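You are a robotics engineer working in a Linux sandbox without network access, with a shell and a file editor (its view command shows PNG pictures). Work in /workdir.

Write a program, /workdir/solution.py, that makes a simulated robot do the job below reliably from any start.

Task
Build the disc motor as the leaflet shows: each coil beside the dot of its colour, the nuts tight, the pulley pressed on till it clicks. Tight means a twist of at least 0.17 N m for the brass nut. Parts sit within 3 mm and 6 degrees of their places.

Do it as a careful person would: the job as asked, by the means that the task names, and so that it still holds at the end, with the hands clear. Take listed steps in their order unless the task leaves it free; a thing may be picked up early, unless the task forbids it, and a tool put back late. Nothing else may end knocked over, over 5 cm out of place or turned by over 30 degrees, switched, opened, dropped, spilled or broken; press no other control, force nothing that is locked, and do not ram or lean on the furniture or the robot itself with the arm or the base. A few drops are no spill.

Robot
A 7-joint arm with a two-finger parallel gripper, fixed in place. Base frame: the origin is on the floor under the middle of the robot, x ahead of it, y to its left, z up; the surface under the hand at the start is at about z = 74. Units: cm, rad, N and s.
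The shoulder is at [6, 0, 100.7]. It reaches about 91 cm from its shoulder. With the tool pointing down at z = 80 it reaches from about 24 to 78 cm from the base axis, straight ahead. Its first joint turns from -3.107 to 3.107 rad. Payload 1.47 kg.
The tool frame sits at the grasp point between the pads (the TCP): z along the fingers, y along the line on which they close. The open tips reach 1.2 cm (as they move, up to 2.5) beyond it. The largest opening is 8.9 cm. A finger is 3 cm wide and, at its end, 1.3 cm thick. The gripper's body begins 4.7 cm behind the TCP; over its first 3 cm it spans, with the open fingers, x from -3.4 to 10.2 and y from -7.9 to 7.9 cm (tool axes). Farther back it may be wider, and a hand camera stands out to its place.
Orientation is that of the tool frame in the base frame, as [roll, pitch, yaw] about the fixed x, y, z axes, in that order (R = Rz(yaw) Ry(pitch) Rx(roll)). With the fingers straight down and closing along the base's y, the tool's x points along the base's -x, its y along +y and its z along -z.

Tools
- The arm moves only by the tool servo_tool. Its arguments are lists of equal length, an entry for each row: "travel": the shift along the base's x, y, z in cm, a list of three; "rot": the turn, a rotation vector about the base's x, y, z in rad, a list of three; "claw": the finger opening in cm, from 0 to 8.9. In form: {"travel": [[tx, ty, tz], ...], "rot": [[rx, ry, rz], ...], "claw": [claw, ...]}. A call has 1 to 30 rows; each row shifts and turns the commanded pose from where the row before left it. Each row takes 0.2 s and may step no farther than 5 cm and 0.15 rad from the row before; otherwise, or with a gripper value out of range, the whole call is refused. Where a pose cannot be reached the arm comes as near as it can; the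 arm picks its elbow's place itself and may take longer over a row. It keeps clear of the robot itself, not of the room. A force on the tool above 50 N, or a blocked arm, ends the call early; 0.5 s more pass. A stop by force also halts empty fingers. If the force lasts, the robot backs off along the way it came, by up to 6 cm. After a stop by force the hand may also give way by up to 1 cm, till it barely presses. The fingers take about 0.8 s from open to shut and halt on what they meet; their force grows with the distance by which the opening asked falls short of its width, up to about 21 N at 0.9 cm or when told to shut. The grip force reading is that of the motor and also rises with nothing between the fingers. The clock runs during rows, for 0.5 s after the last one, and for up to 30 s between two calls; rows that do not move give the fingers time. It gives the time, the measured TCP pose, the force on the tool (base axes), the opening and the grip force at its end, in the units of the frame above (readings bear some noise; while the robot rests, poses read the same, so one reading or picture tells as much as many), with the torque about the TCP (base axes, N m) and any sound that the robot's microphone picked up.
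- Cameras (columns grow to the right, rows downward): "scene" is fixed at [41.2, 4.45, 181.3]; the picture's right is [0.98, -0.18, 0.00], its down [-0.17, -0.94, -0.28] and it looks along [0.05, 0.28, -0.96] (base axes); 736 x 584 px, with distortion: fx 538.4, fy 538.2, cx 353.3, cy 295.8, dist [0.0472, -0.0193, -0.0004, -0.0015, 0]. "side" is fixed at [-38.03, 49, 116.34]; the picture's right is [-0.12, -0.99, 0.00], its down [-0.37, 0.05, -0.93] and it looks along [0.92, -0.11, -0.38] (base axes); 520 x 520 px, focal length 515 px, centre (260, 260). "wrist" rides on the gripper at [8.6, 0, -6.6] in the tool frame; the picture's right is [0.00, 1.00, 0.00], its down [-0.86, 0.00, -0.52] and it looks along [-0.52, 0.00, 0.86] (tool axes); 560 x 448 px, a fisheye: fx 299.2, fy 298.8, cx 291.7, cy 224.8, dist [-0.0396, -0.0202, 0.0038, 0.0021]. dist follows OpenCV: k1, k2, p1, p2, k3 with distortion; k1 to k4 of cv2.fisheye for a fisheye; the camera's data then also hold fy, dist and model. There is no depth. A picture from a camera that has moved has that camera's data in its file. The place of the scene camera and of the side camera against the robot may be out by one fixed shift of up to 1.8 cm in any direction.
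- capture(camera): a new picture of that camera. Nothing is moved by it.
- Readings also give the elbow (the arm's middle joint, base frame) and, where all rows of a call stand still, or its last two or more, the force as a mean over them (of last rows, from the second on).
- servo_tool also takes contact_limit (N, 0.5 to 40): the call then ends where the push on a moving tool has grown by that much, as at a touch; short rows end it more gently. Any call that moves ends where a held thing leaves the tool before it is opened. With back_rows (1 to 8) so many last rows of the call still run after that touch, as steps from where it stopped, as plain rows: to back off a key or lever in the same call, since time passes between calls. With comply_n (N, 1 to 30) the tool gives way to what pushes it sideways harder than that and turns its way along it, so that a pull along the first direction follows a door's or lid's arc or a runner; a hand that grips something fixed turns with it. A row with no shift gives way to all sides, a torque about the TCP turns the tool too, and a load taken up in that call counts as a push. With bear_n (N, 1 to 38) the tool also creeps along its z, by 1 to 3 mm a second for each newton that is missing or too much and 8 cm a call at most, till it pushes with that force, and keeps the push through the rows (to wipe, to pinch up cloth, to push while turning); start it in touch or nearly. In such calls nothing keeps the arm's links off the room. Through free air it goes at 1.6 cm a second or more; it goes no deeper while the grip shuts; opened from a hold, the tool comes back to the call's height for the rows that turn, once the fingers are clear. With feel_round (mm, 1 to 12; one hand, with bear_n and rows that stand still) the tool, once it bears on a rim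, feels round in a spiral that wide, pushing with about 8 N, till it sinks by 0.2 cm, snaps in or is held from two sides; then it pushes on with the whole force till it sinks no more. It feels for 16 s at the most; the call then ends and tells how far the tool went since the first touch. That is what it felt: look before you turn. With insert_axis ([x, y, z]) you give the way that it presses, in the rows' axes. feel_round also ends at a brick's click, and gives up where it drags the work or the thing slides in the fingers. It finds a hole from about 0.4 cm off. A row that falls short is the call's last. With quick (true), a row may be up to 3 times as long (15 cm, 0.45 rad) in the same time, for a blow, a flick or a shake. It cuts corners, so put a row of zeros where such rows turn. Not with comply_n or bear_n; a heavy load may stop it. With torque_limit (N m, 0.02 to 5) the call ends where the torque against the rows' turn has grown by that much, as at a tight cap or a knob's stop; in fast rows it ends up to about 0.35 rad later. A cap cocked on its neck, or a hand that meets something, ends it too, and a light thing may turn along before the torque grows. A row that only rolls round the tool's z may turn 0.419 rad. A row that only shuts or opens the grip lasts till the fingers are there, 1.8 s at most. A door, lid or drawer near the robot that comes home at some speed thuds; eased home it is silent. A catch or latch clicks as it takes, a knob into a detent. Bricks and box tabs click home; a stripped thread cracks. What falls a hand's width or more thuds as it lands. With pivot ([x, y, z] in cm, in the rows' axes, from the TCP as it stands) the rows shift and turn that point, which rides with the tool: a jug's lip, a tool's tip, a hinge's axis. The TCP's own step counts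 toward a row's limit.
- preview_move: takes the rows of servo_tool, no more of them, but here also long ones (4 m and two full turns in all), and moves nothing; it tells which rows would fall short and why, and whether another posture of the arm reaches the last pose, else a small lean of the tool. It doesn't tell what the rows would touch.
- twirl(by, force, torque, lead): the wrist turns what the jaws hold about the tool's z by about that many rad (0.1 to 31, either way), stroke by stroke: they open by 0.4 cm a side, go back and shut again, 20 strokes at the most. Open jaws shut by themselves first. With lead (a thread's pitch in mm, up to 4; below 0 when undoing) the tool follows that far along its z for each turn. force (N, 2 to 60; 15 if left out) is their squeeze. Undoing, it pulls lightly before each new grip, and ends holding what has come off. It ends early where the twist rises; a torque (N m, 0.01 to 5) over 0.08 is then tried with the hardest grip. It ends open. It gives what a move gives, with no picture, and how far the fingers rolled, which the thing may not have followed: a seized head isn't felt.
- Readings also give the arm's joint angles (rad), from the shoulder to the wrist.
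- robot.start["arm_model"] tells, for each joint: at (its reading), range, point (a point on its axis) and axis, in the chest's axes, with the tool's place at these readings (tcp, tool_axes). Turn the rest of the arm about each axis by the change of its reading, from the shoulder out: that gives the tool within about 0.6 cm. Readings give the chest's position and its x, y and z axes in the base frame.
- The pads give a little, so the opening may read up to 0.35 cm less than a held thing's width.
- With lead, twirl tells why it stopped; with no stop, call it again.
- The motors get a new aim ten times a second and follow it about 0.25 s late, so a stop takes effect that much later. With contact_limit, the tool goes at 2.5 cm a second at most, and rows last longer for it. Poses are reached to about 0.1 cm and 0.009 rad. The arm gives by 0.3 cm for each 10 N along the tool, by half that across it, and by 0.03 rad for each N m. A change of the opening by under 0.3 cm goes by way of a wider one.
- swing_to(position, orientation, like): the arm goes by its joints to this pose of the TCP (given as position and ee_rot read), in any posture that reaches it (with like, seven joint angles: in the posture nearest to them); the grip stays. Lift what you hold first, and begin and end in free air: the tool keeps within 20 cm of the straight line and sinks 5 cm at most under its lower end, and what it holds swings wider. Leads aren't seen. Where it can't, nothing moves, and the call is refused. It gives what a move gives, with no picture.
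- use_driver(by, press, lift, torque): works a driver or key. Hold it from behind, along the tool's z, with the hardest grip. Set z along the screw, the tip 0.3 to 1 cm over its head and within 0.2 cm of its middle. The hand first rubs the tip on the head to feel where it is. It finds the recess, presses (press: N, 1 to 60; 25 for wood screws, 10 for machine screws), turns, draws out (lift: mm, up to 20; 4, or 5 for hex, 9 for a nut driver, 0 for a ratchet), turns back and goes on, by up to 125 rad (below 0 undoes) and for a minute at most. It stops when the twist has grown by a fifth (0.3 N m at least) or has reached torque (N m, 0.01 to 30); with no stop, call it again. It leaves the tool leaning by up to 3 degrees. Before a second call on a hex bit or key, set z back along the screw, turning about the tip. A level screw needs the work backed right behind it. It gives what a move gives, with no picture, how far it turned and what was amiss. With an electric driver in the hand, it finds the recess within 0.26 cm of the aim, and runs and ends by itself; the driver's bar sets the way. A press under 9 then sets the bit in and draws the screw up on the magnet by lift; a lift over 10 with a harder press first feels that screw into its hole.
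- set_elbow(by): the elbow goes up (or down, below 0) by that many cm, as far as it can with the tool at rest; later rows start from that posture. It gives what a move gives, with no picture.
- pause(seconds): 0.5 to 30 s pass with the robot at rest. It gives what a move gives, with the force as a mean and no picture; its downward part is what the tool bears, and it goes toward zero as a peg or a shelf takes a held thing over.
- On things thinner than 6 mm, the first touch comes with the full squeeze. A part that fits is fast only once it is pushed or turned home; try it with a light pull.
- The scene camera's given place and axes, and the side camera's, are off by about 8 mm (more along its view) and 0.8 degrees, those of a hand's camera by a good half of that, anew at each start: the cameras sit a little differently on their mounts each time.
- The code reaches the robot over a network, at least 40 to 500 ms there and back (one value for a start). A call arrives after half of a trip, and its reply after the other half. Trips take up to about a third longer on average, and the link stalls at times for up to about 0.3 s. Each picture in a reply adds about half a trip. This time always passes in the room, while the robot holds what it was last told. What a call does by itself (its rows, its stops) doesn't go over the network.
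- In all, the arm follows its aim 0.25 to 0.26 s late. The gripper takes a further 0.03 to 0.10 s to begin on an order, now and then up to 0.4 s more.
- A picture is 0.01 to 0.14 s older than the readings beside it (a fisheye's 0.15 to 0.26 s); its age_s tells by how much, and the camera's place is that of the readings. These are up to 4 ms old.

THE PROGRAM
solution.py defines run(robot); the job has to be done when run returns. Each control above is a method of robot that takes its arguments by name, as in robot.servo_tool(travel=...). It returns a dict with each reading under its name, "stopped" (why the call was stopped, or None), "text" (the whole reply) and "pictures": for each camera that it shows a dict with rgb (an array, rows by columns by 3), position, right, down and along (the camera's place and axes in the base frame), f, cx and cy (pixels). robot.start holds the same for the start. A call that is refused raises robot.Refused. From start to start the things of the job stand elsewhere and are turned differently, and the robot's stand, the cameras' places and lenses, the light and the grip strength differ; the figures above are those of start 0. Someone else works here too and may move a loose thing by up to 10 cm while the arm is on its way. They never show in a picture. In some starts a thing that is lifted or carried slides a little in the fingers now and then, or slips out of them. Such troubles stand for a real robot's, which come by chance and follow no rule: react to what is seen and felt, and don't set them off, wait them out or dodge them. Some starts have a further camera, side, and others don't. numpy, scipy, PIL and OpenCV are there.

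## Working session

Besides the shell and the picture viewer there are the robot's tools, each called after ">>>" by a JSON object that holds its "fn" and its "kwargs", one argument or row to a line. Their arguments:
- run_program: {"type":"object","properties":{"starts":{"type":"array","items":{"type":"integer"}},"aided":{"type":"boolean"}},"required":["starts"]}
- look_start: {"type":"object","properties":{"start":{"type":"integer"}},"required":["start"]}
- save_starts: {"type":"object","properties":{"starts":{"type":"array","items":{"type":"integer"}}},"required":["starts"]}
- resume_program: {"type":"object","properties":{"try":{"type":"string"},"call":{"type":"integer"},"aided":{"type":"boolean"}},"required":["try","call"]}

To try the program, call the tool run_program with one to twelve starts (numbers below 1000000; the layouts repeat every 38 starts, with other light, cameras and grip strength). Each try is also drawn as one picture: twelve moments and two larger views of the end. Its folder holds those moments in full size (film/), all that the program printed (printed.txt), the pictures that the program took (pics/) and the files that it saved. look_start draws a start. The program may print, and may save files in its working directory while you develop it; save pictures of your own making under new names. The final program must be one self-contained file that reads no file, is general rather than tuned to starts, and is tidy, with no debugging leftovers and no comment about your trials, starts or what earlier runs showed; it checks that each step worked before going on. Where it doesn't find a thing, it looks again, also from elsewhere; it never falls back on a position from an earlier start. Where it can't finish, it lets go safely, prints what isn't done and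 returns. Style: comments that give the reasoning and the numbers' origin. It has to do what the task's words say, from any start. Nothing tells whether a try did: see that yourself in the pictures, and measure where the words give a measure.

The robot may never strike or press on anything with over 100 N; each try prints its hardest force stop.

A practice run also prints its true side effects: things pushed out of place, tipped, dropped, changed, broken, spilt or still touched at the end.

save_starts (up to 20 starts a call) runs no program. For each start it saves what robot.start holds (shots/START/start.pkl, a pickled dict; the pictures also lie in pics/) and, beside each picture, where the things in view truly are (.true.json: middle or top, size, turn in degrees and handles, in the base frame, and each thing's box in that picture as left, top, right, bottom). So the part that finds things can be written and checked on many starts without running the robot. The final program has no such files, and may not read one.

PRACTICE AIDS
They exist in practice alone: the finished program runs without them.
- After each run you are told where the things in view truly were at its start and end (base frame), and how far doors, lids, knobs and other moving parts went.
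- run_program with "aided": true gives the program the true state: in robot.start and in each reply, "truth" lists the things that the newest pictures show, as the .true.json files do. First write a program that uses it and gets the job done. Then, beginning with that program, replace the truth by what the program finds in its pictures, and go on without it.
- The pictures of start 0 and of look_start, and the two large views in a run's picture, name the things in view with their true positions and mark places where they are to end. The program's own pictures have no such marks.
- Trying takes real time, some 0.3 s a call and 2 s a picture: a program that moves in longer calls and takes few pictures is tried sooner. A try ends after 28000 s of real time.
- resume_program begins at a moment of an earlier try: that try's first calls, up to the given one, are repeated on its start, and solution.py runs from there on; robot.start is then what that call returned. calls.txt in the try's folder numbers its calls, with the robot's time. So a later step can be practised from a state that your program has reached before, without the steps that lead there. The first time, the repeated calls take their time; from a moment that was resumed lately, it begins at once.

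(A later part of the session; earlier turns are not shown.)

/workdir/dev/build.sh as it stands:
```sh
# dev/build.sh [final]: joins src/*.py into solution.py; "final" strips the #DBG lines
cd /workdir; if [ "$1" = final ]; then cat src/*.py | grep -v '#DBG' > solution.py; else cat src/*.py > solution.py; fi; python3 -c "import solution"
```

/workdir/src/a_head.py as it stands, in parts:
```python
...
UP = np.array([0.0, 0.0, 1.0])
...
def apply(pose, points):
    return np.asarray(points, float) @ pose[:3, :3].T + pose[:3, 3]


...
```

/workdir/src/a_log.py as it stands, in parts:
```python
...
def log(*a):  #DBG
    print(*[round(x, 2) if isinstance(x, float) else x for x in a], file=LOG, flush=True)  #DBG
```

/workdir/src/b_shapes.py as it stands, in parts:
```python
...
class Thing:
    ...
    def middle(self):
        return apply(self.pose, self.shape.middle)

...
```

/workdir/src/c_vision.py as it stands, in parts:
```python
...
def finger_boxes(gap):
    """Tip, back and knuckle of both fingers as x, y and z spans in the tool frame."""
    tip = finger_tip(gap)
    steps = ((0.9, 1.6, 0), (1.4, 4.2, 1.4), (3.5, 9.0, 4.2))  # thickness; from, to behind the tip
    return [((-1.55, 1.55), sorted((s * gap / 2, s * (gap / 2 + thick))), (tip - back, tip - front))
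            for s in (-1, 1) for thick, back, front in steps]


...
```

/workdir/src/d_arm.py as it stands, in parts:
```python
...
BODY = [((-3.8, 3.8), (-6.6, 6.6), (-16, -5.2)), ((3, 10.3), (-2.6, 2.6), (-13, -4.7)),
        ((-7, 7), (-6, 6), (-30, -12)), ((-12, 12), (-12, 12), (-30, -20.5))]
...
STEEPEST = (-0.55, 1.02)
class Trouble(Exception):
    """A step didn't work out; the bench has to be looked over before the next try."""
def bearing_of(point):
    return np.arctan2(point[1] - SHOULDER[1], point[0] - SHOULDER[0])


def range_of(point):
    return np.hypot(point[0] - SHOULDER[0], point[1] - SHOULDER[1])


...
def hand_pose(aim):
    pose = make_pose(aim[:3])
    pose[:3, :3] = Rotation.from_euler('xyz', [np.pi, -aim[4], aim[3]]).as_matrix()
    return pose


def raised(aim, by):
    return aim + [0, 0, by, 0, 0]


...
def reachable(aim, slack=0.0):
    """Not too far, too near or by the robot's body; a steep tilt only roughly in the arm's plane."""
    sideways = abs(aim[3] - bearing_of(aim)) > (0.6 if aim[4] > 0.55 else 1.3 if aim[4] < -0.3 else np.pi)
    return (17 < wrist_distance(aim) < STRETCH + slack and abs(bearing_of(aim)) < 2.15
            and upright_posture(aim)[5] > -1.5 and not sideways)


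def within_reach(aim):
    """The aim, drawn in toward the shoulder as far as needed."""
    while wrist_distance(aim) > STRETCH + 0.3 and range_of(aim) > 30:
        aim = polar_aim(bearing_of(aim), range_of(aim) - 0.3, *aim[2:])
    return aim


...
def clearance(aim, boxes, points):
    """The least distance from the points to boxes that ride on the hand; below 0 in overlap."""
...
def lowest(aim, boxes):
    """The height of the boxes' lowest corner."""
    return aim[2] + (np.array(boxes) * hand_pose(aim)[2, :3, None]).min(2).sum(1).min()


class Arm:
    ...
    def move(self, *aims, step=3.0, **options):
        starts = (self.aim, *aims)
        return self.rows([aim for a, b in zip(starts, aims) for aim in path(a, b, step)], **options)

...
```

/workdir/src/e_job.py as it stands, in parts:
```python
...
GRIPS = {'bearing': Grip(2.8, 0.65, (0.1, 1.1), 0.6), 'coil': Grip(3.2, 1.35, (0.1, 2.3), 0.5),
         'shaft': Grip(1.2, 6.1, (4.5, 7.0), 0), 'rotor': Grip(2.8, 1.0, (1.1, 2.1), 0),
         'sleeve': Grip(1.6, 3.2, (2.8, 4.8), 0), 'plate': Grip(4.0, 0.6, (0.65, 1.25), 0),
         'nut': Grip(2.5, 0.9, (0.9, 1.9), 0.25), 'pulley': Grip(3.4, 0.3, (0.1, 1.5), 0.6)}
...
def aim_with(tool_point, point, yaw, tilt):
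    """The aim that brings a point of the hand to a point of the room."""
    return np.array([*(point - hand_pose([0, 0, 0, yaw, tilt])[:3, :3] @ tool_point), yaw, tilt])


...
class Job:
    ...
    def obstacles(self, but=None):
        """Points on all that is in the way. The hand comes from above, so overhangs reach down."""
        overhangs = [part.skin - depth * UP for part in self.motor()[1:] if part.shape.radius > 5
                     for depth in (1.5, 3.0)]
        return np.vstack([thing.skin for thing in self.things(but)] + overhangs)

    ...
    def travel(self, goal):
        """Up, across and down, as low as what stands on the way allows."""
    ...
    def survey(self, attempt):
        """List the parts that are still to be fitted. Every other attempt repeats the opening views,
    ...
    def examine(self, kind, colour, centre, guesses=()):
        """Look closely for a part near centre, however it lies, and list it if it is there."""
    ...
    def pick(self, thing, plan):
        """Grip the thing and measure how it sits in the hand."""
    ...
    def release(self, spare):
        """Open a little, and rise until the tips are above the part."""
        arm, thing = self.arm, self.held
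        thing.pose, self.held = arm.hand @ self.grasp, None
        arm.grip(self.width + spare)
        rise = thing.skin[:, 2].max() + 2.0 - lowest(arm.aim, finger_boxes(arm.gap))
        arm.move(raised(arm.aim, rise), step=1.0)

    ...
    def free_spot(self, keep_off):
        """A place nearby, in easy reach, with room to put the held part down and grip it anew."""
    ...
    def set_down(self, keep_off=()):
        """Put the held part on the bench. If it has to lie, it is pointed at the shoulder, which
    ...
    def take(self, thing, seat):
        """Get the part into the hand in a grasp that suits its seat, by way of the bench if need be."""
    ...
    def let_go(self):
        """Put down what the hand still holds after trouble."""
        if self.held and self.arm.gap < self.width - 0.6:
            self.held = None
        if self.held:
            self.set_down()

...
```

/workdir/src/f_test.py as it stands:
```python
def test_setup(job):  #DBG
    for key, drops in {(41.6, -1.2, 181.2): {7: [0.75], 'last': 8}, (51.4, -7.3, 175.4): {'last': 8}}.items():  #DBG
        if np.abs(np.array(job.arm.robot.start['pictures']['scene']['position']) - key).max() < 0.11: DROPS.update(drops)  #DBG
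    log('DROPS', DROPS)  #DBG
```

```bash
cd /workdir; cat dev/f_right.py dev/f_nut.py; free -g; nproc; cat src/a_head.py src/a_log.py; cat src/c_vision.py
```

```text
def test_setup(job):  #DBG
    job.build = lambda: right_test(job)  #DBG
def lay_down(job, thing, rng):  #DBG
    arm = job.arm; points = job.obstacles(thing); want = 0 if thing.upright else -1  #DBG
    def end(p, t): return (hand_pose([0, 0, 0, 0, t])[2, :3] @ (thing.pose[:3, 2] @ hand_pose(p.aim)[:3, :3]))  #DBG
    plans = [(p, t) for p in awkward_plans(thing, points, job.table) if p.room > 0.15 and p.width == GRIPS[thing.kind].width for t in STEEPEST if abs(end(p, t) - want) < (0.2 if want == 0 else 0.06)]  #DBG
    if not plans: raise Trouble('no plan to lay down')  #DBG
    plan, tilt = max(plans, key=lambda p: p[0].merit); job.pick(thing, plan)  #DBG
    spot = job.free_spot(()); points = job.obstacles()  #DBG
    for k in range(60):  #DBG
        yaw = bearing_of(spot) + rng.uniform(-1.25, 1.25); aim = aim_with(apply(job.grasp, thing.shape.middle), spot + (thing.shape.radius + 1.0 + 0.05 * k) * UP, yaw, tilt)  #DBG
        if reachable(aim) and clearance(aim, finger_boxes(5) + BODY, points) > 1 and lowest(aim, finger_boxes(2) + BODY) > job.table + .5: break  #DBG
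    else: job.set_down(); raise Trouble('no plan to lay')  #DBG
    job.travel(raised(aim, 1)); arm.move(aim, contact_limit=5); job.release(1.5); arm.move(within_reach(raised(arm.aim, 4)))  #DBG
    return spot + thing.shape.radius * UP  #DBG
def right_test(job):  #DBG
    seed = int(abs(job.arm.hand[:3, 3].sum() * 100)) + 1; rng = np.random.default_rng(seed)  #DBG
    job.survey(0)  #DBG
    kinds = ['nut'] + list(rng.permutation(['nut', 'bearing', 'sleeve', 'coil', 'pulley', 'shaft']))  #DBG
    for kind in kinds:  #DBG
        if job.arm.reply['clock'] > 850: break  #DBG
        try:  #DBG
            log('TEST', kind)  #DBG
            for thing in sorted([t for t in job.loose if t.kind == kind and t.upright], key=lambda t: abs(range_of(t.position) - 55)):  #DBG
                try: centre = lay_down(job, thing, rng); break  #DBG
                except Trouble as t:  #DBG
                    if 'no plan' not in str(t): raise  #DBG
            else: log('TEST skipped'); continue  #DBG
            found = job.examine(kind, thing.colour, centre)  #DBG
            if found and kind in ('nut', 'pulley') and not found.upright and rng.random() < 0.5:  #DBG
                log('TEST invert')  #DBG
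                try: found = job.examine(kind, None, lay_down(job, found, rng))  #DBG
                except Trouble as t:  #DBG
                    if 'no plan to lay down' not in str(t): raise  #DBG
            if found is None: raise Trouble('not seen')  #DBG
            seat = next(s for s in job.seats if s.kind == kind)  #DBG
            job.take(found, seat); log('TEST taken', job.grasp[:3, 2], job.arm.reply['clock']); job.set_down()  #DBG
        except (Trouble, job.arm.robot.Refused) as t:  #DBG
            log('TROUBLE', t); print(kind, t); job.last_seen = job.arm.hand[:3, 3]  #DBG
            try: job.let_go(); job.survey(1)  #DBG
            except (Trouble, job.arm.robot.Refused) as t: log('TROUBLE again', t); break  #DBG
def test_setup(job):  #DBG
    job.hunt = lambda *a: None; job.survey(0); job.seats = [s for s in job.seats if s.kind in ('sleeve', 'plate', 'nut')]; job.seats = job.seats[:5]  #DBG
    job.bring_stator_within_reach = lambda: None; job.survey = (lambda f: lambda a: a and f(a + 1))(job.survey)  #DBG
    def screw():  #DBG
        arm, robot = job.arm, job.arm.robot; start = arm.aim.copy()  #DBG
        def show(t, r): print(t, 'T', r['wrist_torque'][2], 'f', r['finger_force'], 'q7', r['joint angles'][6], (r['stopped'] or '')[:40], r.get('heard', ''), file=LOG, flush=True)  #DBG
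        def turn(a, n, claw, **k): return robot.servo_tool(travel=[[0, 0, 0]] * n, rot=[[0, 0, a / n]] * n, claw=[claw] * n, **k)  #DBG
        def mean(): return round(float(np.mean([turn(0, 1, 0)['wrist_torque'][2] for _ in range(6)])), 3)  #DBG
        def rewind():  #DBG
            q = turn(0, 1, 3.4)['joint angles'][6]; turn(q + 2.0, 13, 3.4); turn(0, 1, 0)  #DBG
        for stroke in range(14):  #DBG
            if stroke:  #DBG
                arm.grip(job.width + 0.9); arm.rows(list(np.linspace(arm.aim, [*arm.aim[:3], *start[3:]], 14)[1:])); arm.grip(0)  #DBG
            low = raised(arm.aim, -PITCH * STROKE / TAU)  #DBG
            if arm.rows([low, *np.linspace(low, low - [0, 0, 0, STROKE, 0], 14)[1:]], torque_limit=0.1): break  #DBG
        show('X first', arm.reply); log('X mean', str(mean()))  #DBG
        rewind(); log('X zero', str(mean()))  #DBG
        for i in range(10):  #DBG
            show('X step', turn(-0.15, 3, 0)); log('X mean', str(mean()))  #DBG
        for lim in (0.17, 0.2, 0.22, 0.24, 0.27):  #DBG
            rewind(); show(f'X lim{lim}', turn(-1.2, 24, 0, torque_limit=lim)); log('X mean', str(mean()))  #DBG
        for k in (dict(torque=0.24), dict(torque=0.2), dict(torque=0.24, force=60), dict(torque=0.3, force=60)):  #DBG
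            rewind(); r = robot.twirl(by=1.0, lead=1, **k); show('X ' + str(k), r); log('X   ', [l for l in r['text'].split('\n') if not l.startswith(('chest', 'elbow', 'joint', 'position', 'ee_rot', 'force', 'finger_', 'clock', 'wrist_t', 'mean'))])  #DBG
        arm.note(r); arm.catch_up()  #DBG
    job.screw_on = screw  #DBG
               total        used        free      shared  buff/cache   available
Mem:               3           0           3           0           0           3
Swap:              0           0           0
2
"""Assemble the disc motor with a 7-joint arm, a parallel gripper and the wrist camera.

Units are cm, rad, N and s. A pose is a 4 x 4 matrix in the base frame.
"""
from collections import Counter, namedtuple
from itertools import product

import cv2
import numpy as np
from scipy.ndimage import gaussian_filter, maximum_filter
from scipy.optimize import least_squares
from scipy.spatial import cKDTree
from scipy.spatial.transform import Rotation

TAU = 2 * np.pi
UP = np.array([0.0, 0.0, 1.0])


# ---------------------------------------------------------------- geometry

def wrap(angle, period=TAU):
    return (angle + period / 2) % period - period / 2


def heading(angle):
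    return np.array([np.cos(angle), np.sin(angle), 0.0])


def make_pose(position=(0, 0, 0), turn=(0, 0, 0)):
    pose = np.eye(4)
    pose[:3, :3] = cv2.Rodrigues(np.array(turn, float))[0]
    pose[:3, 3] = position
    return pose


def apply(pose, points):
    return np.asarray(points, float) @ pose[:3, :3].T + pose[:3, 3]


def yaw_of(pose):
    return np.arctan2(pose[1, 0], pose[0, 0])


def lean_of(pose):
    return np.arccos(np.clip(pose[2, 2], -1, 1))


def nudged(pose, step):
    """The pose shifted by step[:3] and turned about its own origin by step[3:], in base axes."""
    result = make_pose(pose[:3, 3] + step[:3], step[3:])
    result[:3, :3] = result[:3, :3] @ pose[:3, :3]
    return result


def around(radius, degrees):
    return [tuple(radius * heading(a)[:2]) for a in np.radians(degrees)]

import pickle, time, os  #DBG
np.set_printoptions(precision=2, suppress=True, linewidth=250, legacy='1.25')  #DBG
LOG = None  #DBG
def log(*a):  #DBG
    print(*[round(x, 2) if isinstance(x, float) else x for x in a], file=LOG, flush=True)  #DBG

# ---------------------------------------------------------------- seeing

# The wrist camera's nominal place on the tool: right, down, along and position as columns.
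MOUNT = np.array([[0, -0.8559, -0.517, 8.63],
                  [1, 0, 0, 0],
                  [0, -0.517, 0.8559, -6.58],
                  [0, 0, 0, 1]])


def finger_tip(gap):
    """How far the tips reach beyond the TCP: they swing on 5.5 cm links, 1.2 open, 2.5 shut."""
    return np.sqrt(5.5 ** 2 - (gap / 2 - 0.9) ** 2) - 3.0


def finger_boxes(gap):
    """Tip, back and knuckle of both fingers as x, y and z spans in the tool frame."""
    tip = finger_tip(gap)
    steps = ((0.9, 1.6, 0), (1.4, 4.2, 1.4), (3.5, 9.0, 4.2))  # thickness; from, to behind the tip
    return [((-1.55, 1.55), sorted((s * gap / 2, s * (gap / 2 + thick))), (tip - back, tip - front))
            for s in (-1, 1) for thick, back, front in steps]


def sample(image, pixels):
    pixels = np.asarray(pixels, np.float32)
    flat = pixels.reshape(-1, pixels.shape[-2], 2)
    values = cv2.remap(image, flat, None, cv2.INTER_LINEAR, borderMode=cv2.BORDER_CONSTANT)
    return values.reshape(pixels.shape[:-1] + image.shape[2:])


def agreement(ridges, normals):
    """How well edges (see View.ridges) run across these normals, from -1 to 1."""
    nx, ny = normals.T
    return ridges[..., 0] * (nx * nx - ny * ny) + ridges[..., 1] * 2 * nx * ny


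def tints(rgb):
    """Redness, blueness and brightness: the logarithms of red / green, blue / green and green."""
    red, green, blue = np.moveaxis(np.log(rgb + 5), -1, 0)
    return np.stack([red - green, blue - green, green], -1)


class View:
    """One picture of the wrist camera, with the hand's pose at that moment."""

    def __init__(self, picture, position, gap, mount):
        self.lens = np.array([picture['f'], picture['fy'], picture['cx'], picture['cy']])
        self.bend = picture['dist']
        # The picture's axes carry more digits than the tool's reading.
        axes = np.transpose([picture['right'], picture['down'], picture['along']])
        self.hand = make_pose(position)
        self.hand[:3, :3] = Rotation.from_matrix(axes @ MOUNT[:3, :3].T).as_matrix()
        self.gap = gap
        self.rgb = cv2.GaussianBlur(picture['rgb'].astype(np.float32), (0, 0), 0.6)
        self.ridges = self._ridges()
        self.haze = cv2.GaussianBlur(self.ridges, (0, 0), 1.6)  # for searching on a coarse grid
        self.news = np.ones(self.rgb.shape[:2], np.float32)
        self.set_mount(mount)

    def set_mount(self, mount):
        self.camera = self.hand @ mount
        self.eye = self.camera[:3, 3]
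        self.free = self._free()

    def project(self, points, camera=None):
        camera = self.camera if camera is None else camera
        q = (points - camera[:3, 3]) @ camera[:3, :3]
        r = np.hypot(q[..., 0], q[..., 1]) + 1e-9
        angle = np.minimum(np.arctan2(r, q[..., 2]), 1.4)
        a, k = angle * angle, self.bend
        scale = angle * (1 + a * (k[0] + a * (k[1] + a * (k[2] + a * k[3])))) / r
        return q[..., :2] * scale[..., None] * self.lens[:2] + self.lens[2:]

    def set_mat(self, mat):
        """Express the colours against the bench mat, which cancels colour cast and exposure."""
        self.tints = tints(self.rgb)
        plain = (np.abs(self.tints[..., :2] - mat).max(2) < 0.04) & (self.free > 0)
        self.tints -= np.float32([*mat, np.median(self.tints[plain if plain.any() else self.free > 0, 2])])

    def set_news(self, earlier):
        """Mark what differs from the tints of an earlier picture from this place, give or take 2 pixels."""
        near = np.ones((5, 5), np.uint8)
        excess = np.maximum(self.tints - cv2.dilate(earlier, near), cv2.erode(earlier, near) - self.tints)
        self.news = (excess > [0.05, 0.05, 0.15]).any(2).astype(np.float32)

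    def has_tone(self, tones):
        return np.max([cv2.inRange(self.tints, *np.transpose(TONES[tone])) for tone in tones], 0) / np.float32(255)

    def silhouette(self, thing):
        mask = np.zeros(self.free.shape, np.uint8)
        for hull in thing.shape.hulls:
            outline = np.rint(8 * self.project(apply(thing.pose, hull))).astype(np.int32)
            cv2.fillConvexPoly(mask, cv2.convexHull(outline), 1, shift=3)
        return mask

    def cover(self, things):
        """1 where one of the things is, give or take 2 pixels."""
        mask = np.max([np.zeros(self.free.shape, np.uint8), *map(self.silhouette, things)], 0)
        return cv2.dilate(mask, np.ones((5, 5), np.uint8)).astype(np.float32)

    @property
    def sharp(self):
        """Edges of over 5 % brightness a pixel; shadows and the steel's brushing stay below that."""
        light = np.log(self.rgb.mean(2) + 30)
        return np.hypot(*(cv2.Scharr(light, -1, *d) / 32 for d in ((1, 0), (0, 1)))) > 0.05

    def _free(self):
        """1 where the picture shows the room: not the lens's black rim, the fingers or the palm."""
        free = np.zeros(self.rgb.shape[:2], np.uint8)
        cv2.circle(free, tuple(self.lens[2:].astype(int)), 275, 1, -1)
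        free[:3], free[385:], free[:, :3], free[:, -3:] = 0, 0, 0, 0
        for box in finger_boxes(self.gap):
            points = lattice(*np.linspace(*np.transpose(box), 5).T)
            outline = self.project(apply(self.hand, points))
            cv2.fillConvexPoly(free, cv2.convexHull(np.rint(outline).astype(np.int32)), 0)
        return cv2.erode(free, np.ones((5, 5), np.uint8)).astype(np.float32)

    def _ridges(self):
        """Edge direction at twice its angle, of length near 1 on the crest of a clear edge."""
        light = cv2.GaussianBlur(np.log(self.rgb + 30), (0, 0), 0.6)
        gx, gy = (cv2.Scharr(light, -1, *d) / 32 for d in ((1, 0), (0, 1)))
        xx, yy, xy = (gx * gx).mean(2), (gy * gy).mean(2), (gx * gy).mean(2)
        crest = cv2.dilate(xx + yy, np.ones((3, 3), np.uint8))
        return np.dstack([xx - yy, 2 * xy]) / (crest + 0.015 ** 2)[..., None]

    def edges(self, thing, others=()):
        """The thing's edge points that nothing known hides (own frame), and their normals here."""
        eye = thing.local(self.eye)
        points, tangents = thing.shape.edges(eye)
        shown = ~thing.shape.hides(points, eye)
        world = apply(thing.pose, points)
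        for other in others:
            if other is not thing and other.kind != 'leaflet' and apart(other, thing) < 10:
                shown &= ~other.shape.hides(other.local(world), other.local(self.eye))
        points, tangents = points[shown], tangents[shown]
        along = (self.project(apply(thing.pose, points + 0.01 * tangents))
                 - self.project(apply(thing.pose, points)))
        along /= np.linalg.norm(along, axis=1, keepdims=True) + 1e-12
        return points, along[:, ::-1] * [1, -1]

    def snap_to_edges(self, pixels, normals, reach):
        """The nearest good edge along each normal, to a fraction of a pixel, and its weight."""
        steps = np.arange(-reach - 1, reach + 1.01, 0.25)
        line = pixels[:, None] + steps[:, None] * normals[:, None]
        profile = sample(self.rgb, line)
        slope = np.linalg.norm(profile[:, 6:] - profile[:, :-6], axis=2)
        steps, left, middle, right = steps[4:-4], slope[:, :-2], slope[:, 1:-1], slope[:, 2:]
        merit = np.sqrt(middle) * np.exp(-(steps / reach) ** 2) * (middle >= np.maximum(left, right))
        best = np.arange(len(pixels)), merit.argmax(1)
        shift = 0.125 * (left - right)[best] / np.minimum((left - 2 * middle + right)[best], -1e-6)
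        found = pixels + normals * (steps[best[1]] + np.clip(shift, -0.25, 0.25))[:, None]
        weight = np.clip(2 * agreement(sample(self.ridges, found), normals) - 0.4, 0, 1)
        return found, weight * (sample(self.free, found) > 0.99) * (merit[best] > 0)


def tally(thing, views, others, shifts, coarse):
    """Summed edge agreement and number of edge points in view, for each shift of the thing."""
    shifts = np.asarray(shifts, float)
    total, count = np.zeros((2, len(shifts)))
    for view in views:
        points, normals = view.edges(thing, others)
        if len(points):
            pixels = view.project(apply(thing.pose, points) + shifts[:, None])
            free = sample(view.free, pixels)
            total += (agreement(sample(view.haze if coarse else view.ridges, pixels), normals) * free).sum(1)
            count += free.sum(1)
    return total, count


def scores(thing, views, others=(), shifts=((0, 0, 0),), coarse=False):
    """Mean edge agreement, 0 to 1. Ten blank points are added so that a few lucky ones don't count."""
    total, count = tally(thing, views, others, shifts, coarse)
    return total / (count + 10)


def evidence(thing, views, others, shifts=((0, 0, 0),), coarse=False):
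    """Agreement beyond chance. Unlike the mean it grows with each further edge that is explained."""
    total, count = tally(thing, views, others, shifts, coarse)
    return total - (0.08 if coarse else 0.2) * count


def lattice(*axes):
    return np.stack(np.meshgrid(*axes), -1).reshape(-1, len(axes))


def slide(thing, views, others, span, step):
    """Move the thing to its best place on a level grid."""
    axis = np.arange(-span, span + step / 2, step)
    shifts = lattice(axis, axis, [0])
    result = scores(thing, views, others, shifts, coarse=True)
    thing.pose = make_pose(shifts[result.argmax()]) @ thing.pose
    return result.max()


def spin(thing, views, others, turns):
    """Turn the thing about the vertical by the best of these angles."""
    poses = [nudged(thing.pose, [0, 0, 0, 0, 0, turn]) for turn in turns]
    result = [scores(Thing(thing.kind, pose), views, others, coarse=True)[0] for pose in poses]
    thing.pose = poses[int(np.argmax(result))]
    return max(result)


def match_edges(thing, view, others, reach):
    points, normals = view.edges(thing, others)
    if not len(points):
        return points, normals, normals, np.zeros(0)
    return (points, normals,
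            *view.snap_to_edges(view.project(apply(thing.pose, points)), normals, reach))


def fit(thing, views, others, freedoms, reaches=(3, 2, 1.5)):
    """Refine the pose on the edges. Each row of freedoms is a step (see nudged) of likely size."""
    freedoms, start = np.asarray(freedoms, float), thing.pose
    amounts = np.zeros(len(freedoms))
    for reach in reaches:
        matches = [(view, *match_edges(thing, view, others, reach)) for view in views]

        def misfit(amounts):
            pose = nudged(start, amounts @ freedoms)
            return np.concatenate([0.4 * amounts] + [
                weight * ((view.project(apply(pose, points)) - found) * normals).sum(1)
                for view, points, normals, found, weight in matches])

        amounts = least_squares(misfit, amounts, loss='cauchy', f_scale=0.3 * reach, max_nfev=12).x
        thing.pose = nudged(start, amounts @ freedoms)
    return scores(thing, views, others)[0]


LEVEL = np.diag([0.5, 0.5, 0, 0, 0, 0])[:2]
LEVEL_AND_YAW = np.diag([0.5, 0.5, 0, 0, 0, 0.1])[[0, 1, 5]]
ANY_WAY = np.diag([0.5, 0.5, 0.5, 0.2, 0.2, 0.2])


def calibrate(stator, views):
    """The camera's true mount, fitted together with the stator's pose on views from all round."""
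    copies = [Thing('stator', stator.pose) for _ in views]
    for copy, view in zip(copies, views):
        slide(copy, [view], (), 2.0, 0.2)
        fit(copy, [view], (), np.diag([0.5, 0.5, 0.5, 0.02, 0.02, 0.05]), (6, 4, 3, 2))
    start, x = stator.pose, np.zeros(10)
    likely = np.array([0.5, 0.5, 0.5, 0.012, 0.012, 0.012, 2, 2, 1, 0.1])

    def unpack(x):
        x = x * likely
        return MOUNT @ make_pose(x[:3], x[3:6]), nudged(start, [*x[6:9], 0, 0, x[9]])

    for reach in (1.5, 2, 1.5, 1.5):
        matches = [(view, *match_edges(copy, view, (), reach)) for copy, view in zip(copies, views)]

        def misfit(x):
            mount, pose = unpack(x)
            return np.concatenate([0.4 * x] + [
                weight * ((view.project(apply(pose, points), view.hand @ mount) - found) * normals).sum(1)
                for view, points, normals, found, weight in matches])

        x = least_squares(misfit, least_squares(misfit, x).x, loss='cauchy', f_scale=0.4).x
        mount, stator.pose = unpack(x)
        for copy, view in zip(copies, views):
            copy.pose = stator.pose
            view.set_mount(mount)
    return mount
```

```bash
cd /workdir; cat > dev/f_tip.py <<'E'
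def test_setup(job):  #DBG
    job.build = lambda: right_test(job)  #DBG
def lay_down(job, thing, rng, want):  #DBG
    arm = job.arm; points = job.obstacles(thing)  #DBG
    def end(p, t): return (hand_pose([0, 0, 0, 0, t])[2, :3] @ (thing.pose[:3, 2] @ hand_pose(p.aim)[:3, :3]))  #DBG
    plans = [(p, t) for p in awkward_plans(thing, points, job.table, [0]) if p.room > 0.15 and p.width == GRIPS[thing.kind].width for t in (*STEEPEST, 0.5, -0.3, 0.75) if abs(end(p, t) - want) < (0.2 if want == 0 else 0.08)]  #DBG
    if not plans: raise Trouble('no plan to lay down')  #DBG
    plan, tilt = max(plans, key=lambda p: p[0].merit + rng.uniform(0, 1)); job.pick(thing, plan)  #DBG
    spot = job.free_spot(()); points = job.obstacles()  #DBG
    for k in range(60):  #DBG
        yaw = bearing_of(spot) + rng.uniform(-1.25, 1.25); aim = aim_with(apply(job.grasp, thing.shape.middle), spot + (thing.shape.radius + 0.3 + 0.05 * k) * UP, yaw, tilt)  #DBG
        if reachable(aim) and clearance(aim, finger_boxes(5) + BODY, points) > 1 and lowest(aim, finger_boxes(2) + BODY) > job.table + .3: break  #DBG
    else: job.set_down(); raise Trouble('no plan to lay')  #DBG
    job.travel(raised(aim, 1)); arm.move(aim, contact_limit=5); job.release(1.5); arm.move(within_reach(raised(arm.aim, 4)))  #DBG
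    return spot + thing.shape.radius * UP  #DBG
def right_test(job):  #DBG
    global awkward_plans; real = awkward_plans  #DBG
    seed = int(abs(job.arm.hand[:3, 3].sum() * 100)) + 1; rng = np.random.default_rng(seed)  #DBG
    job.survey(0)  #DBG
    for kind in ['nut', 'nut', rng.choice(['sleeve', 'shaft']), 'nut', 'nut']:  #DBG
        if job.arm.reply['clock'] > 520: break  #DBG
        try:  #DBG
            log('TEST', kind)  #DBG
            for thing in sorted([t for t in job.loose if t.kind == kind and t.upright], key=lambda t: abs(range_of(t.position) - 55)):  #DBG
                try: centre = lay_down(job, thing, rng, 0.55 if kind == 'nut' else 0); break  #DBG
                except Trouble as t:  #DBG
                    if 'no plan' not in str(t): raise  #DBG
            else: log('TEST skipped'); continue  #DBG
            found = job.examine(kind, thing.colour, centre)  #DBG
            if found is None: raise Trouble('not seen')  #DBG
            seat = next(s for s in job.seats if s.kind == kind)  #DBG
            if kind != 'nut':  #DBG
                def once(t, p, tb, sk): return real(t, p, tb, [-0.8, 0.8] if t.middle is not None and np.linalg.norm(t.middle - where) < 0.1 else sk)  #DBG
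                where = found.middle.copy(); awkward_plans = once  #DBG
            job.take(found, seat); awkward_plans = real; log('TEST taken', job.grasp[:3, 2], job.arm.reply['clock']); job.set_down()  #DBG
        except (Trouble, job.arm.robot.Refused) as t:  #DBG
            awkward_plans = real; log('TROUBLE', t); print(kind, t); job.last_seen = job.arm.hand[:3, 3]  #DBG
            try: job.let_go(); job.survey(2)  #DBG
            except (Trouble, job.arm.robot.Refused) as t: log('TROUBLE again', t); break  #DBG
E
cp dev/f_tip.py src/f_test.py; bash dev/build.sh
```

```text
(no output)
```

>>> {"fn": "run_program", "kwargs": {
  "starts": [0,3,7,13]
}}

```text
start 0: the program ran to its end; ended at 705 s after 349 calls; force stops 0; side effects: none; picture: runs/025_start0/film.png
truly, at the start (base frame, cm): stator plate middle [43.4, 30.1, 78.5], turned 138.0 degrees; red pole coil middle [30.1, 24.2, 75.2], turned 144.0 degrees; yellow pole coil middle [17.2, 34.6, 75.2], turned -85.0 degrees; blue pole coil middle [13.8, 53.8, 75.2], turned 131.0 degrees; red pole coil middle [36.9, 43.8, 75.2], turned -67.0 degrees; yellow pole coil middle [22.2, 43.1, 75.2], turned -129.0 degrees; blue pole coil middle [11.7, 45.5, 75.2], turned -49.0 degrees; ball bearing middle [25.7, 47.6, 74.6], turned -57.0 degrees; ball bearing middle [39.7, 70.2, 74.6], turned 21.0 degrees; motor shaft middle [43.3, 48.6, 78.2], turned -45.0 degrees; rotor disc middle [52.8, 6.4, 75.0], turned -50.0 degrees; spacer sleeve middle [60.8, 36.8, 76.6], turned 150.0 degrees; spacer sleeve middle [55.3, 37.9, 76.6], turned -70.0 degrees; spacer sleeve middle [37.3, 59.5, 76.6], turned 110.0 degrees; bearing plate middle [68.4, 18.0, 74.6], turned 43.0 degrees;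 brass nut middle [62.6, 0.0, 75.0], turned -31.0 degrees
truly, at the end (base frame, cm): stator plate middle [43.4, 30.1, 78.5], turned 138.0 degrees; red pole coil middle [30.1, 24.2, 75.2], turned 144.0 degrees; yellow pole coil middle [17.2, 34.6, 75.2], turned -85.0 degrees; blue pole coil middle [13.8, 53.8, 75.2], turned 131.0 degrees; red pole coil middle [36.9, 43.8, 75.2], turned -67.0 degrees; yellow pole coil middle [22.2, 43.1, 75.2], turned -129.0 degrees; blue pole coil middle [11.7, 45.5, 75.2], turned -49.0 degrees; ball bearing middle [25.7, 47.6, 74.6], turned -57.0 degrees; ball bearing middle [39.7, 70.2, 74.6], turned 21.0 degrees; motor shaft middle [43.3, 48.6, 78.2], turned -45.0 degrees; rotor disc middle [52.8, 6.4, 75.0], turned -50.0 degrees; spacer sleeve middle [60.8, 36.8, 76.6], turned 150.0 degrees; spacer sleeve middle [43.4, 14.5, 76.6], turned -113.0 degrees; spacer sleeve middle [37.3, 59.5, 76.6], turned 110.0 degrees; bearing plate middle [68.4, 18.0, 74.6], turned 43.0 degrees; brass nut middle [64.1, 0.7, 75.0], turned -15.0 degrees
Not done: lower bearing, coil, coil, coil, coil, coil, coil, shaft, rotor, sleeve, sleeve, sleeve, bearing plate, upper bearing, nut, nut, nut, pulley

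start 3: the program ran to its end; ended at 892 s after 391 calls; force stops 0; side effects: none; picture: runs/025_start3/film.png
truly, at the start (base frame, cm): stator plate middle [50.0, 10.6, 78.5], turned -46.0 degrees; red pole coil middle [30.7, 15.6, 75.2], turned 166.0 degrees; yellow pole coil middle [33.2, 23.2, 75.2], turned -32.0 degrees; blue pole coil middle [22.5, 22.9, 75.2], turned -9.0 degrees; red pole coil middle [37.9, 19.4, 75.2], turned -107.0 degrees; yellow pole coil middle [29.5, 28.0, 75.2], turned -89.0 degrees; blue pole coil middle [27.5, 46.7, 75.2], turned 32.0 degrees; ball bearing middle [38.9, 36.7, 74.6], turned -111.0 degrees; ball bearing middle [22.7, 36.5, 74.6], turned -17.0 degrees; motor shaft middle [50.4, 34.5, 78.2], turned -45.0 degrees; rotor disc middle [58.9, -6.0, 75.0], turned -47.0 degrees; spacer sleeve middle [54.2, 24.5, 76.6], turned 90.0 degrees; spacer sleeve middle [60.2, 27.8, 76.6], turned -64.0 degrees; spacer sleeve middle [67.9, 10.0, 76.6], turned 65.0 degrees; bearing plate middle [79.6, 2.4, 74.6], turned 10.0 degrees; brass nut middle [80.0, -18.2, 75.0], turned 34.0 degrees
truly, at the end (base frame, cm): stator plate middle [50.0, 10.6, 78.5], turned -46.0 degrees; red pole coil middle [30.7, 15.6, 75.2], turned 166.0 degrees; yellow pole coil middle [33.2, 23.2, 75.2], turned -32.0 degrees; blue pole coil middle [22.5, 22.9, 75.2], turned -9.0 degrees; red pole coil middle [37.9, 19.4, 75.2], turned -107.0 degrees; yellow pole coil middle [29.5, 28.0, 75.2], turned -89.0 degrees; blue pole coil middle [27.5, 46.7, 75.2], turned 32.0 degrees; ball bearing middle [38.9, 36.7, 74.6], turned -111.0 degrees; ball bearing middle [22.7, 36.5, 74.6], turned -17.0 degrees; motor shaft middle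 [50.4, 34.5, 78.2], turned -45.0 degrees; rotor disc middle [58.9, -6.0, 75.0], turned -47.0 degrees; spacer sleeve middle [63.5, 17.4, 76.6], turned 80.0 degrees; spacer sleeve middle [51.9, 24.7, 76.6], turned -77.0 degrees; spacer sleeve middle [67.9, 10.0, 76.6], turned 65.0 degrees; bearing plate middle [79.6, 2.4, 74.6], turned 10.0 degrees; brass nut middle [80.0, -18.2, 75.0], turned 34.0 degrees
Not done: lower bearing, coil, coil, coil, coil, coil, coil, shaft, rotor, sleeve, sleeve, sleeve, bearing plate, upper bearing, nut, nut, nut, pulley

start 7: the program ran to its end; ended at 657 s after 323 calls; force stops 0; side effects: none; picture: runs/025_start7/film.png
truly, at the start (base frame, cm): stator plate middle [44.6, 19.1, 78.5], turned -45.0 degrees; red pole coil middle [28.0, 22.7, 75.2], turned -138.0 degrees; yellow pole coil middle [21.6, 24.0, 75.2], turned 22.0 degrees; blue pole coil middle [13.0, 34.2, 75.2], turned 123.0 degrees; red pole coil middle [41.8, 34.1, 75.2], turned -40.0 degrees; yellow pole coil middle [34.0, 33.9, 75.2], turned 90.0 degrees; blue pole coil middle [28.5, 29.2, 75.2], turned 51.0 degrees; ball bearing middle [19.6, 41.0, 74.6], turned -14.0 degrees; ball bearing middle [60.4, 25.7, 74.6], turned 128.0 degrees; motor shaft middle [43.3, 41.6, 78.2], turned -45.0 degrees; rotor disc middle [52.7, 0.1, 75.0], turned -53.0 degrees; spacer sleeve middle [55.1, 32.6, 76.6], turned -70.0 degrees; spacer sleeve middle [26.8, 48.8, 76.6], turned 173.0 degrees; spacer sleeve middle [10.9, 43.6, 76.6], turned 80.0 degrees; bearing plate middle [67.2, 11.9, 74.6], turned -44.0 degrees; brass nut middle [55.9, -10.9, 75.0], turned -4.0 degrees
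truly, at the end (base frame, cm): stator plate middle [44.6, 19.1, 78.5], turned -45.0 degrees; red pole coil middle [28.0, 22.7, 75.2], turned -138.0 degrees; yellow pole coil middle [21.6, 24.0, 75.2], turned 22.0 degrees; blue pole coil middle [13.0, 34.2, 75.2], turned 123.0 degrees; red pole coil middle [41.8, 34.1, 75.2], turned -40.0 degrees; yellow pole coil middle [34.0, 33.8, 75.2], turned 90.0 degrees; blue pole coil middle [28.5, 29.2, 75.2], turned 51.0 degrees; ball bearing middle [19.6, 41.0, 74.6], turned -14.0 degrees; ball bearing middle [60.4, 25.7, 74.6], turned 128.0 degrees; motor shaft middle [24.5, 35.5, 78.1], turned -44.0 degrees; rotor disc middle [52.7, 0.1, 75.0], turned -53.0 degrees; spacer sleeve middle [55.1, 32.6, 76.6], turned -70.0 degrees; spacer sleeve middle [26.8, 48.8, 76.6], turned 173.0 degrees; spacer sleeve middle [10.9, 43.6, 76.6], turned 80.0 degrees; bearing plate middle [67.2, 11.9, 74.6], turned -44.0 degrees; brass nut middle [55.9, -10.9, 75.0], turned -4.0 degrees
Not done: lower bearing, coil, coil, coil, coil, coil, coil, shaft, rotor, sleeve, sleeve, sleeve, bearing plate, upper bearing, nut, nut, nut, pulley

start 13: the program ran to its end; ended at 698 s after 340 calls; force stops 0; side effects: none; picture: runs/025_start13/film.png
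truly, at the start (base frame, cm): stator plate middle [42.9, 21.0, 78.5], turned -45.0 degrees; red pole coil middle [30.6, 27.9, 75.2], turned -64.0 degrees; yellow pole coil middle [21.3, 31.1, 75.2], turned 153.0 degrees; blue pole coil middle [20.6, 45.5, 75.2], turned -101.0 degrees; red pole coil middle [42.4, 39.7, 75.2], turned -73.0 degrees; yellow pole coil middle [27.3, 37.0, 75.2], turned -175.0 degrees; blue pole coil middle [7.9, 49.0, 75.2], turned 18.0 degrees; ball bearing middle [37.5, 35.2, 74.6], turned 149.0 degrees; ball bearing middle [47.2, 52.7, 74.6], turned 153.0 degrees; motor shaft middle [43.3, 48.6, 78.2], turned -45.0 degrees; rotor disc middle [56.9, 10.1, 75.0], turned -125.0 degrees; spacer sleeve middle [14.5, 45.0, 76.6], turned 122.0 degrees; spacer sleeve middle [33.1, 38.9, 76.6], turned 38.0 degrees; spacer sleeve middle [18.4, 34.6, 76.6], turned -37.0 degrees; bearing plate middle [72.4, 18.4, 74.6], turned 134.0 degrees; brass nut middle [59.2, -7.1, 75.0], turned -11.0 degrees
truly, at the end (base frame, cm): stator plate middle [42.9, 21.0, 78.5], turned -45.0 degrees; red pole coil middle [30.6, 27.9, 75.2], turned -64.0 degrees; yellow pole coil middle [21.3, 31.1, 75.2], turned 153.0 degrees; blue pole coil middle [20.6, 45.5, 75.2], turned -101.0 degrees; red pole coil middle [42.4, 39.7, 75.2], turned -73.0 degrees; yellow pole coil middle [27.3, 37.0, 75.2], turned -175.0 degrees; blue pole coil middle [7.9, 49.0, 75.2], turned 18.0 degrees; ball bearing middle [37.5, 35.2, 74.6], turned 149.0 degrees; ball bearing middle [47.2, 52.7, 74.6], turned 153.0 degrees; motor shaft middle [52.0, 38.6, 78.1], turned -83.0 degrees; rotor disc middle [56.9, 10.1, 75.0], turned -125.0 degrees; spacer sleeve middle [14.5, 45.0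, 76.6], turned 122.0 degrees; spacer sleeve middle [33.1, 38.9, 76.6], turned 38.0 degrees; spacer sleeve middle [18.4, 34.6, 76.6], turned -37.0 degrees; bearing plate middle [72.4, 18.4, 74.6], turned 134.0 degrees; brass nut middle [57.8, -5.3, 75.0], turned 9.0 degrees
Not done: lower bearing, coil, coil, coil, coil, coil, coil, shaft, rotor, sleeve, sleeve, sleeve, bearing plate, upper bearing, nut, nut, nut, pulley
```

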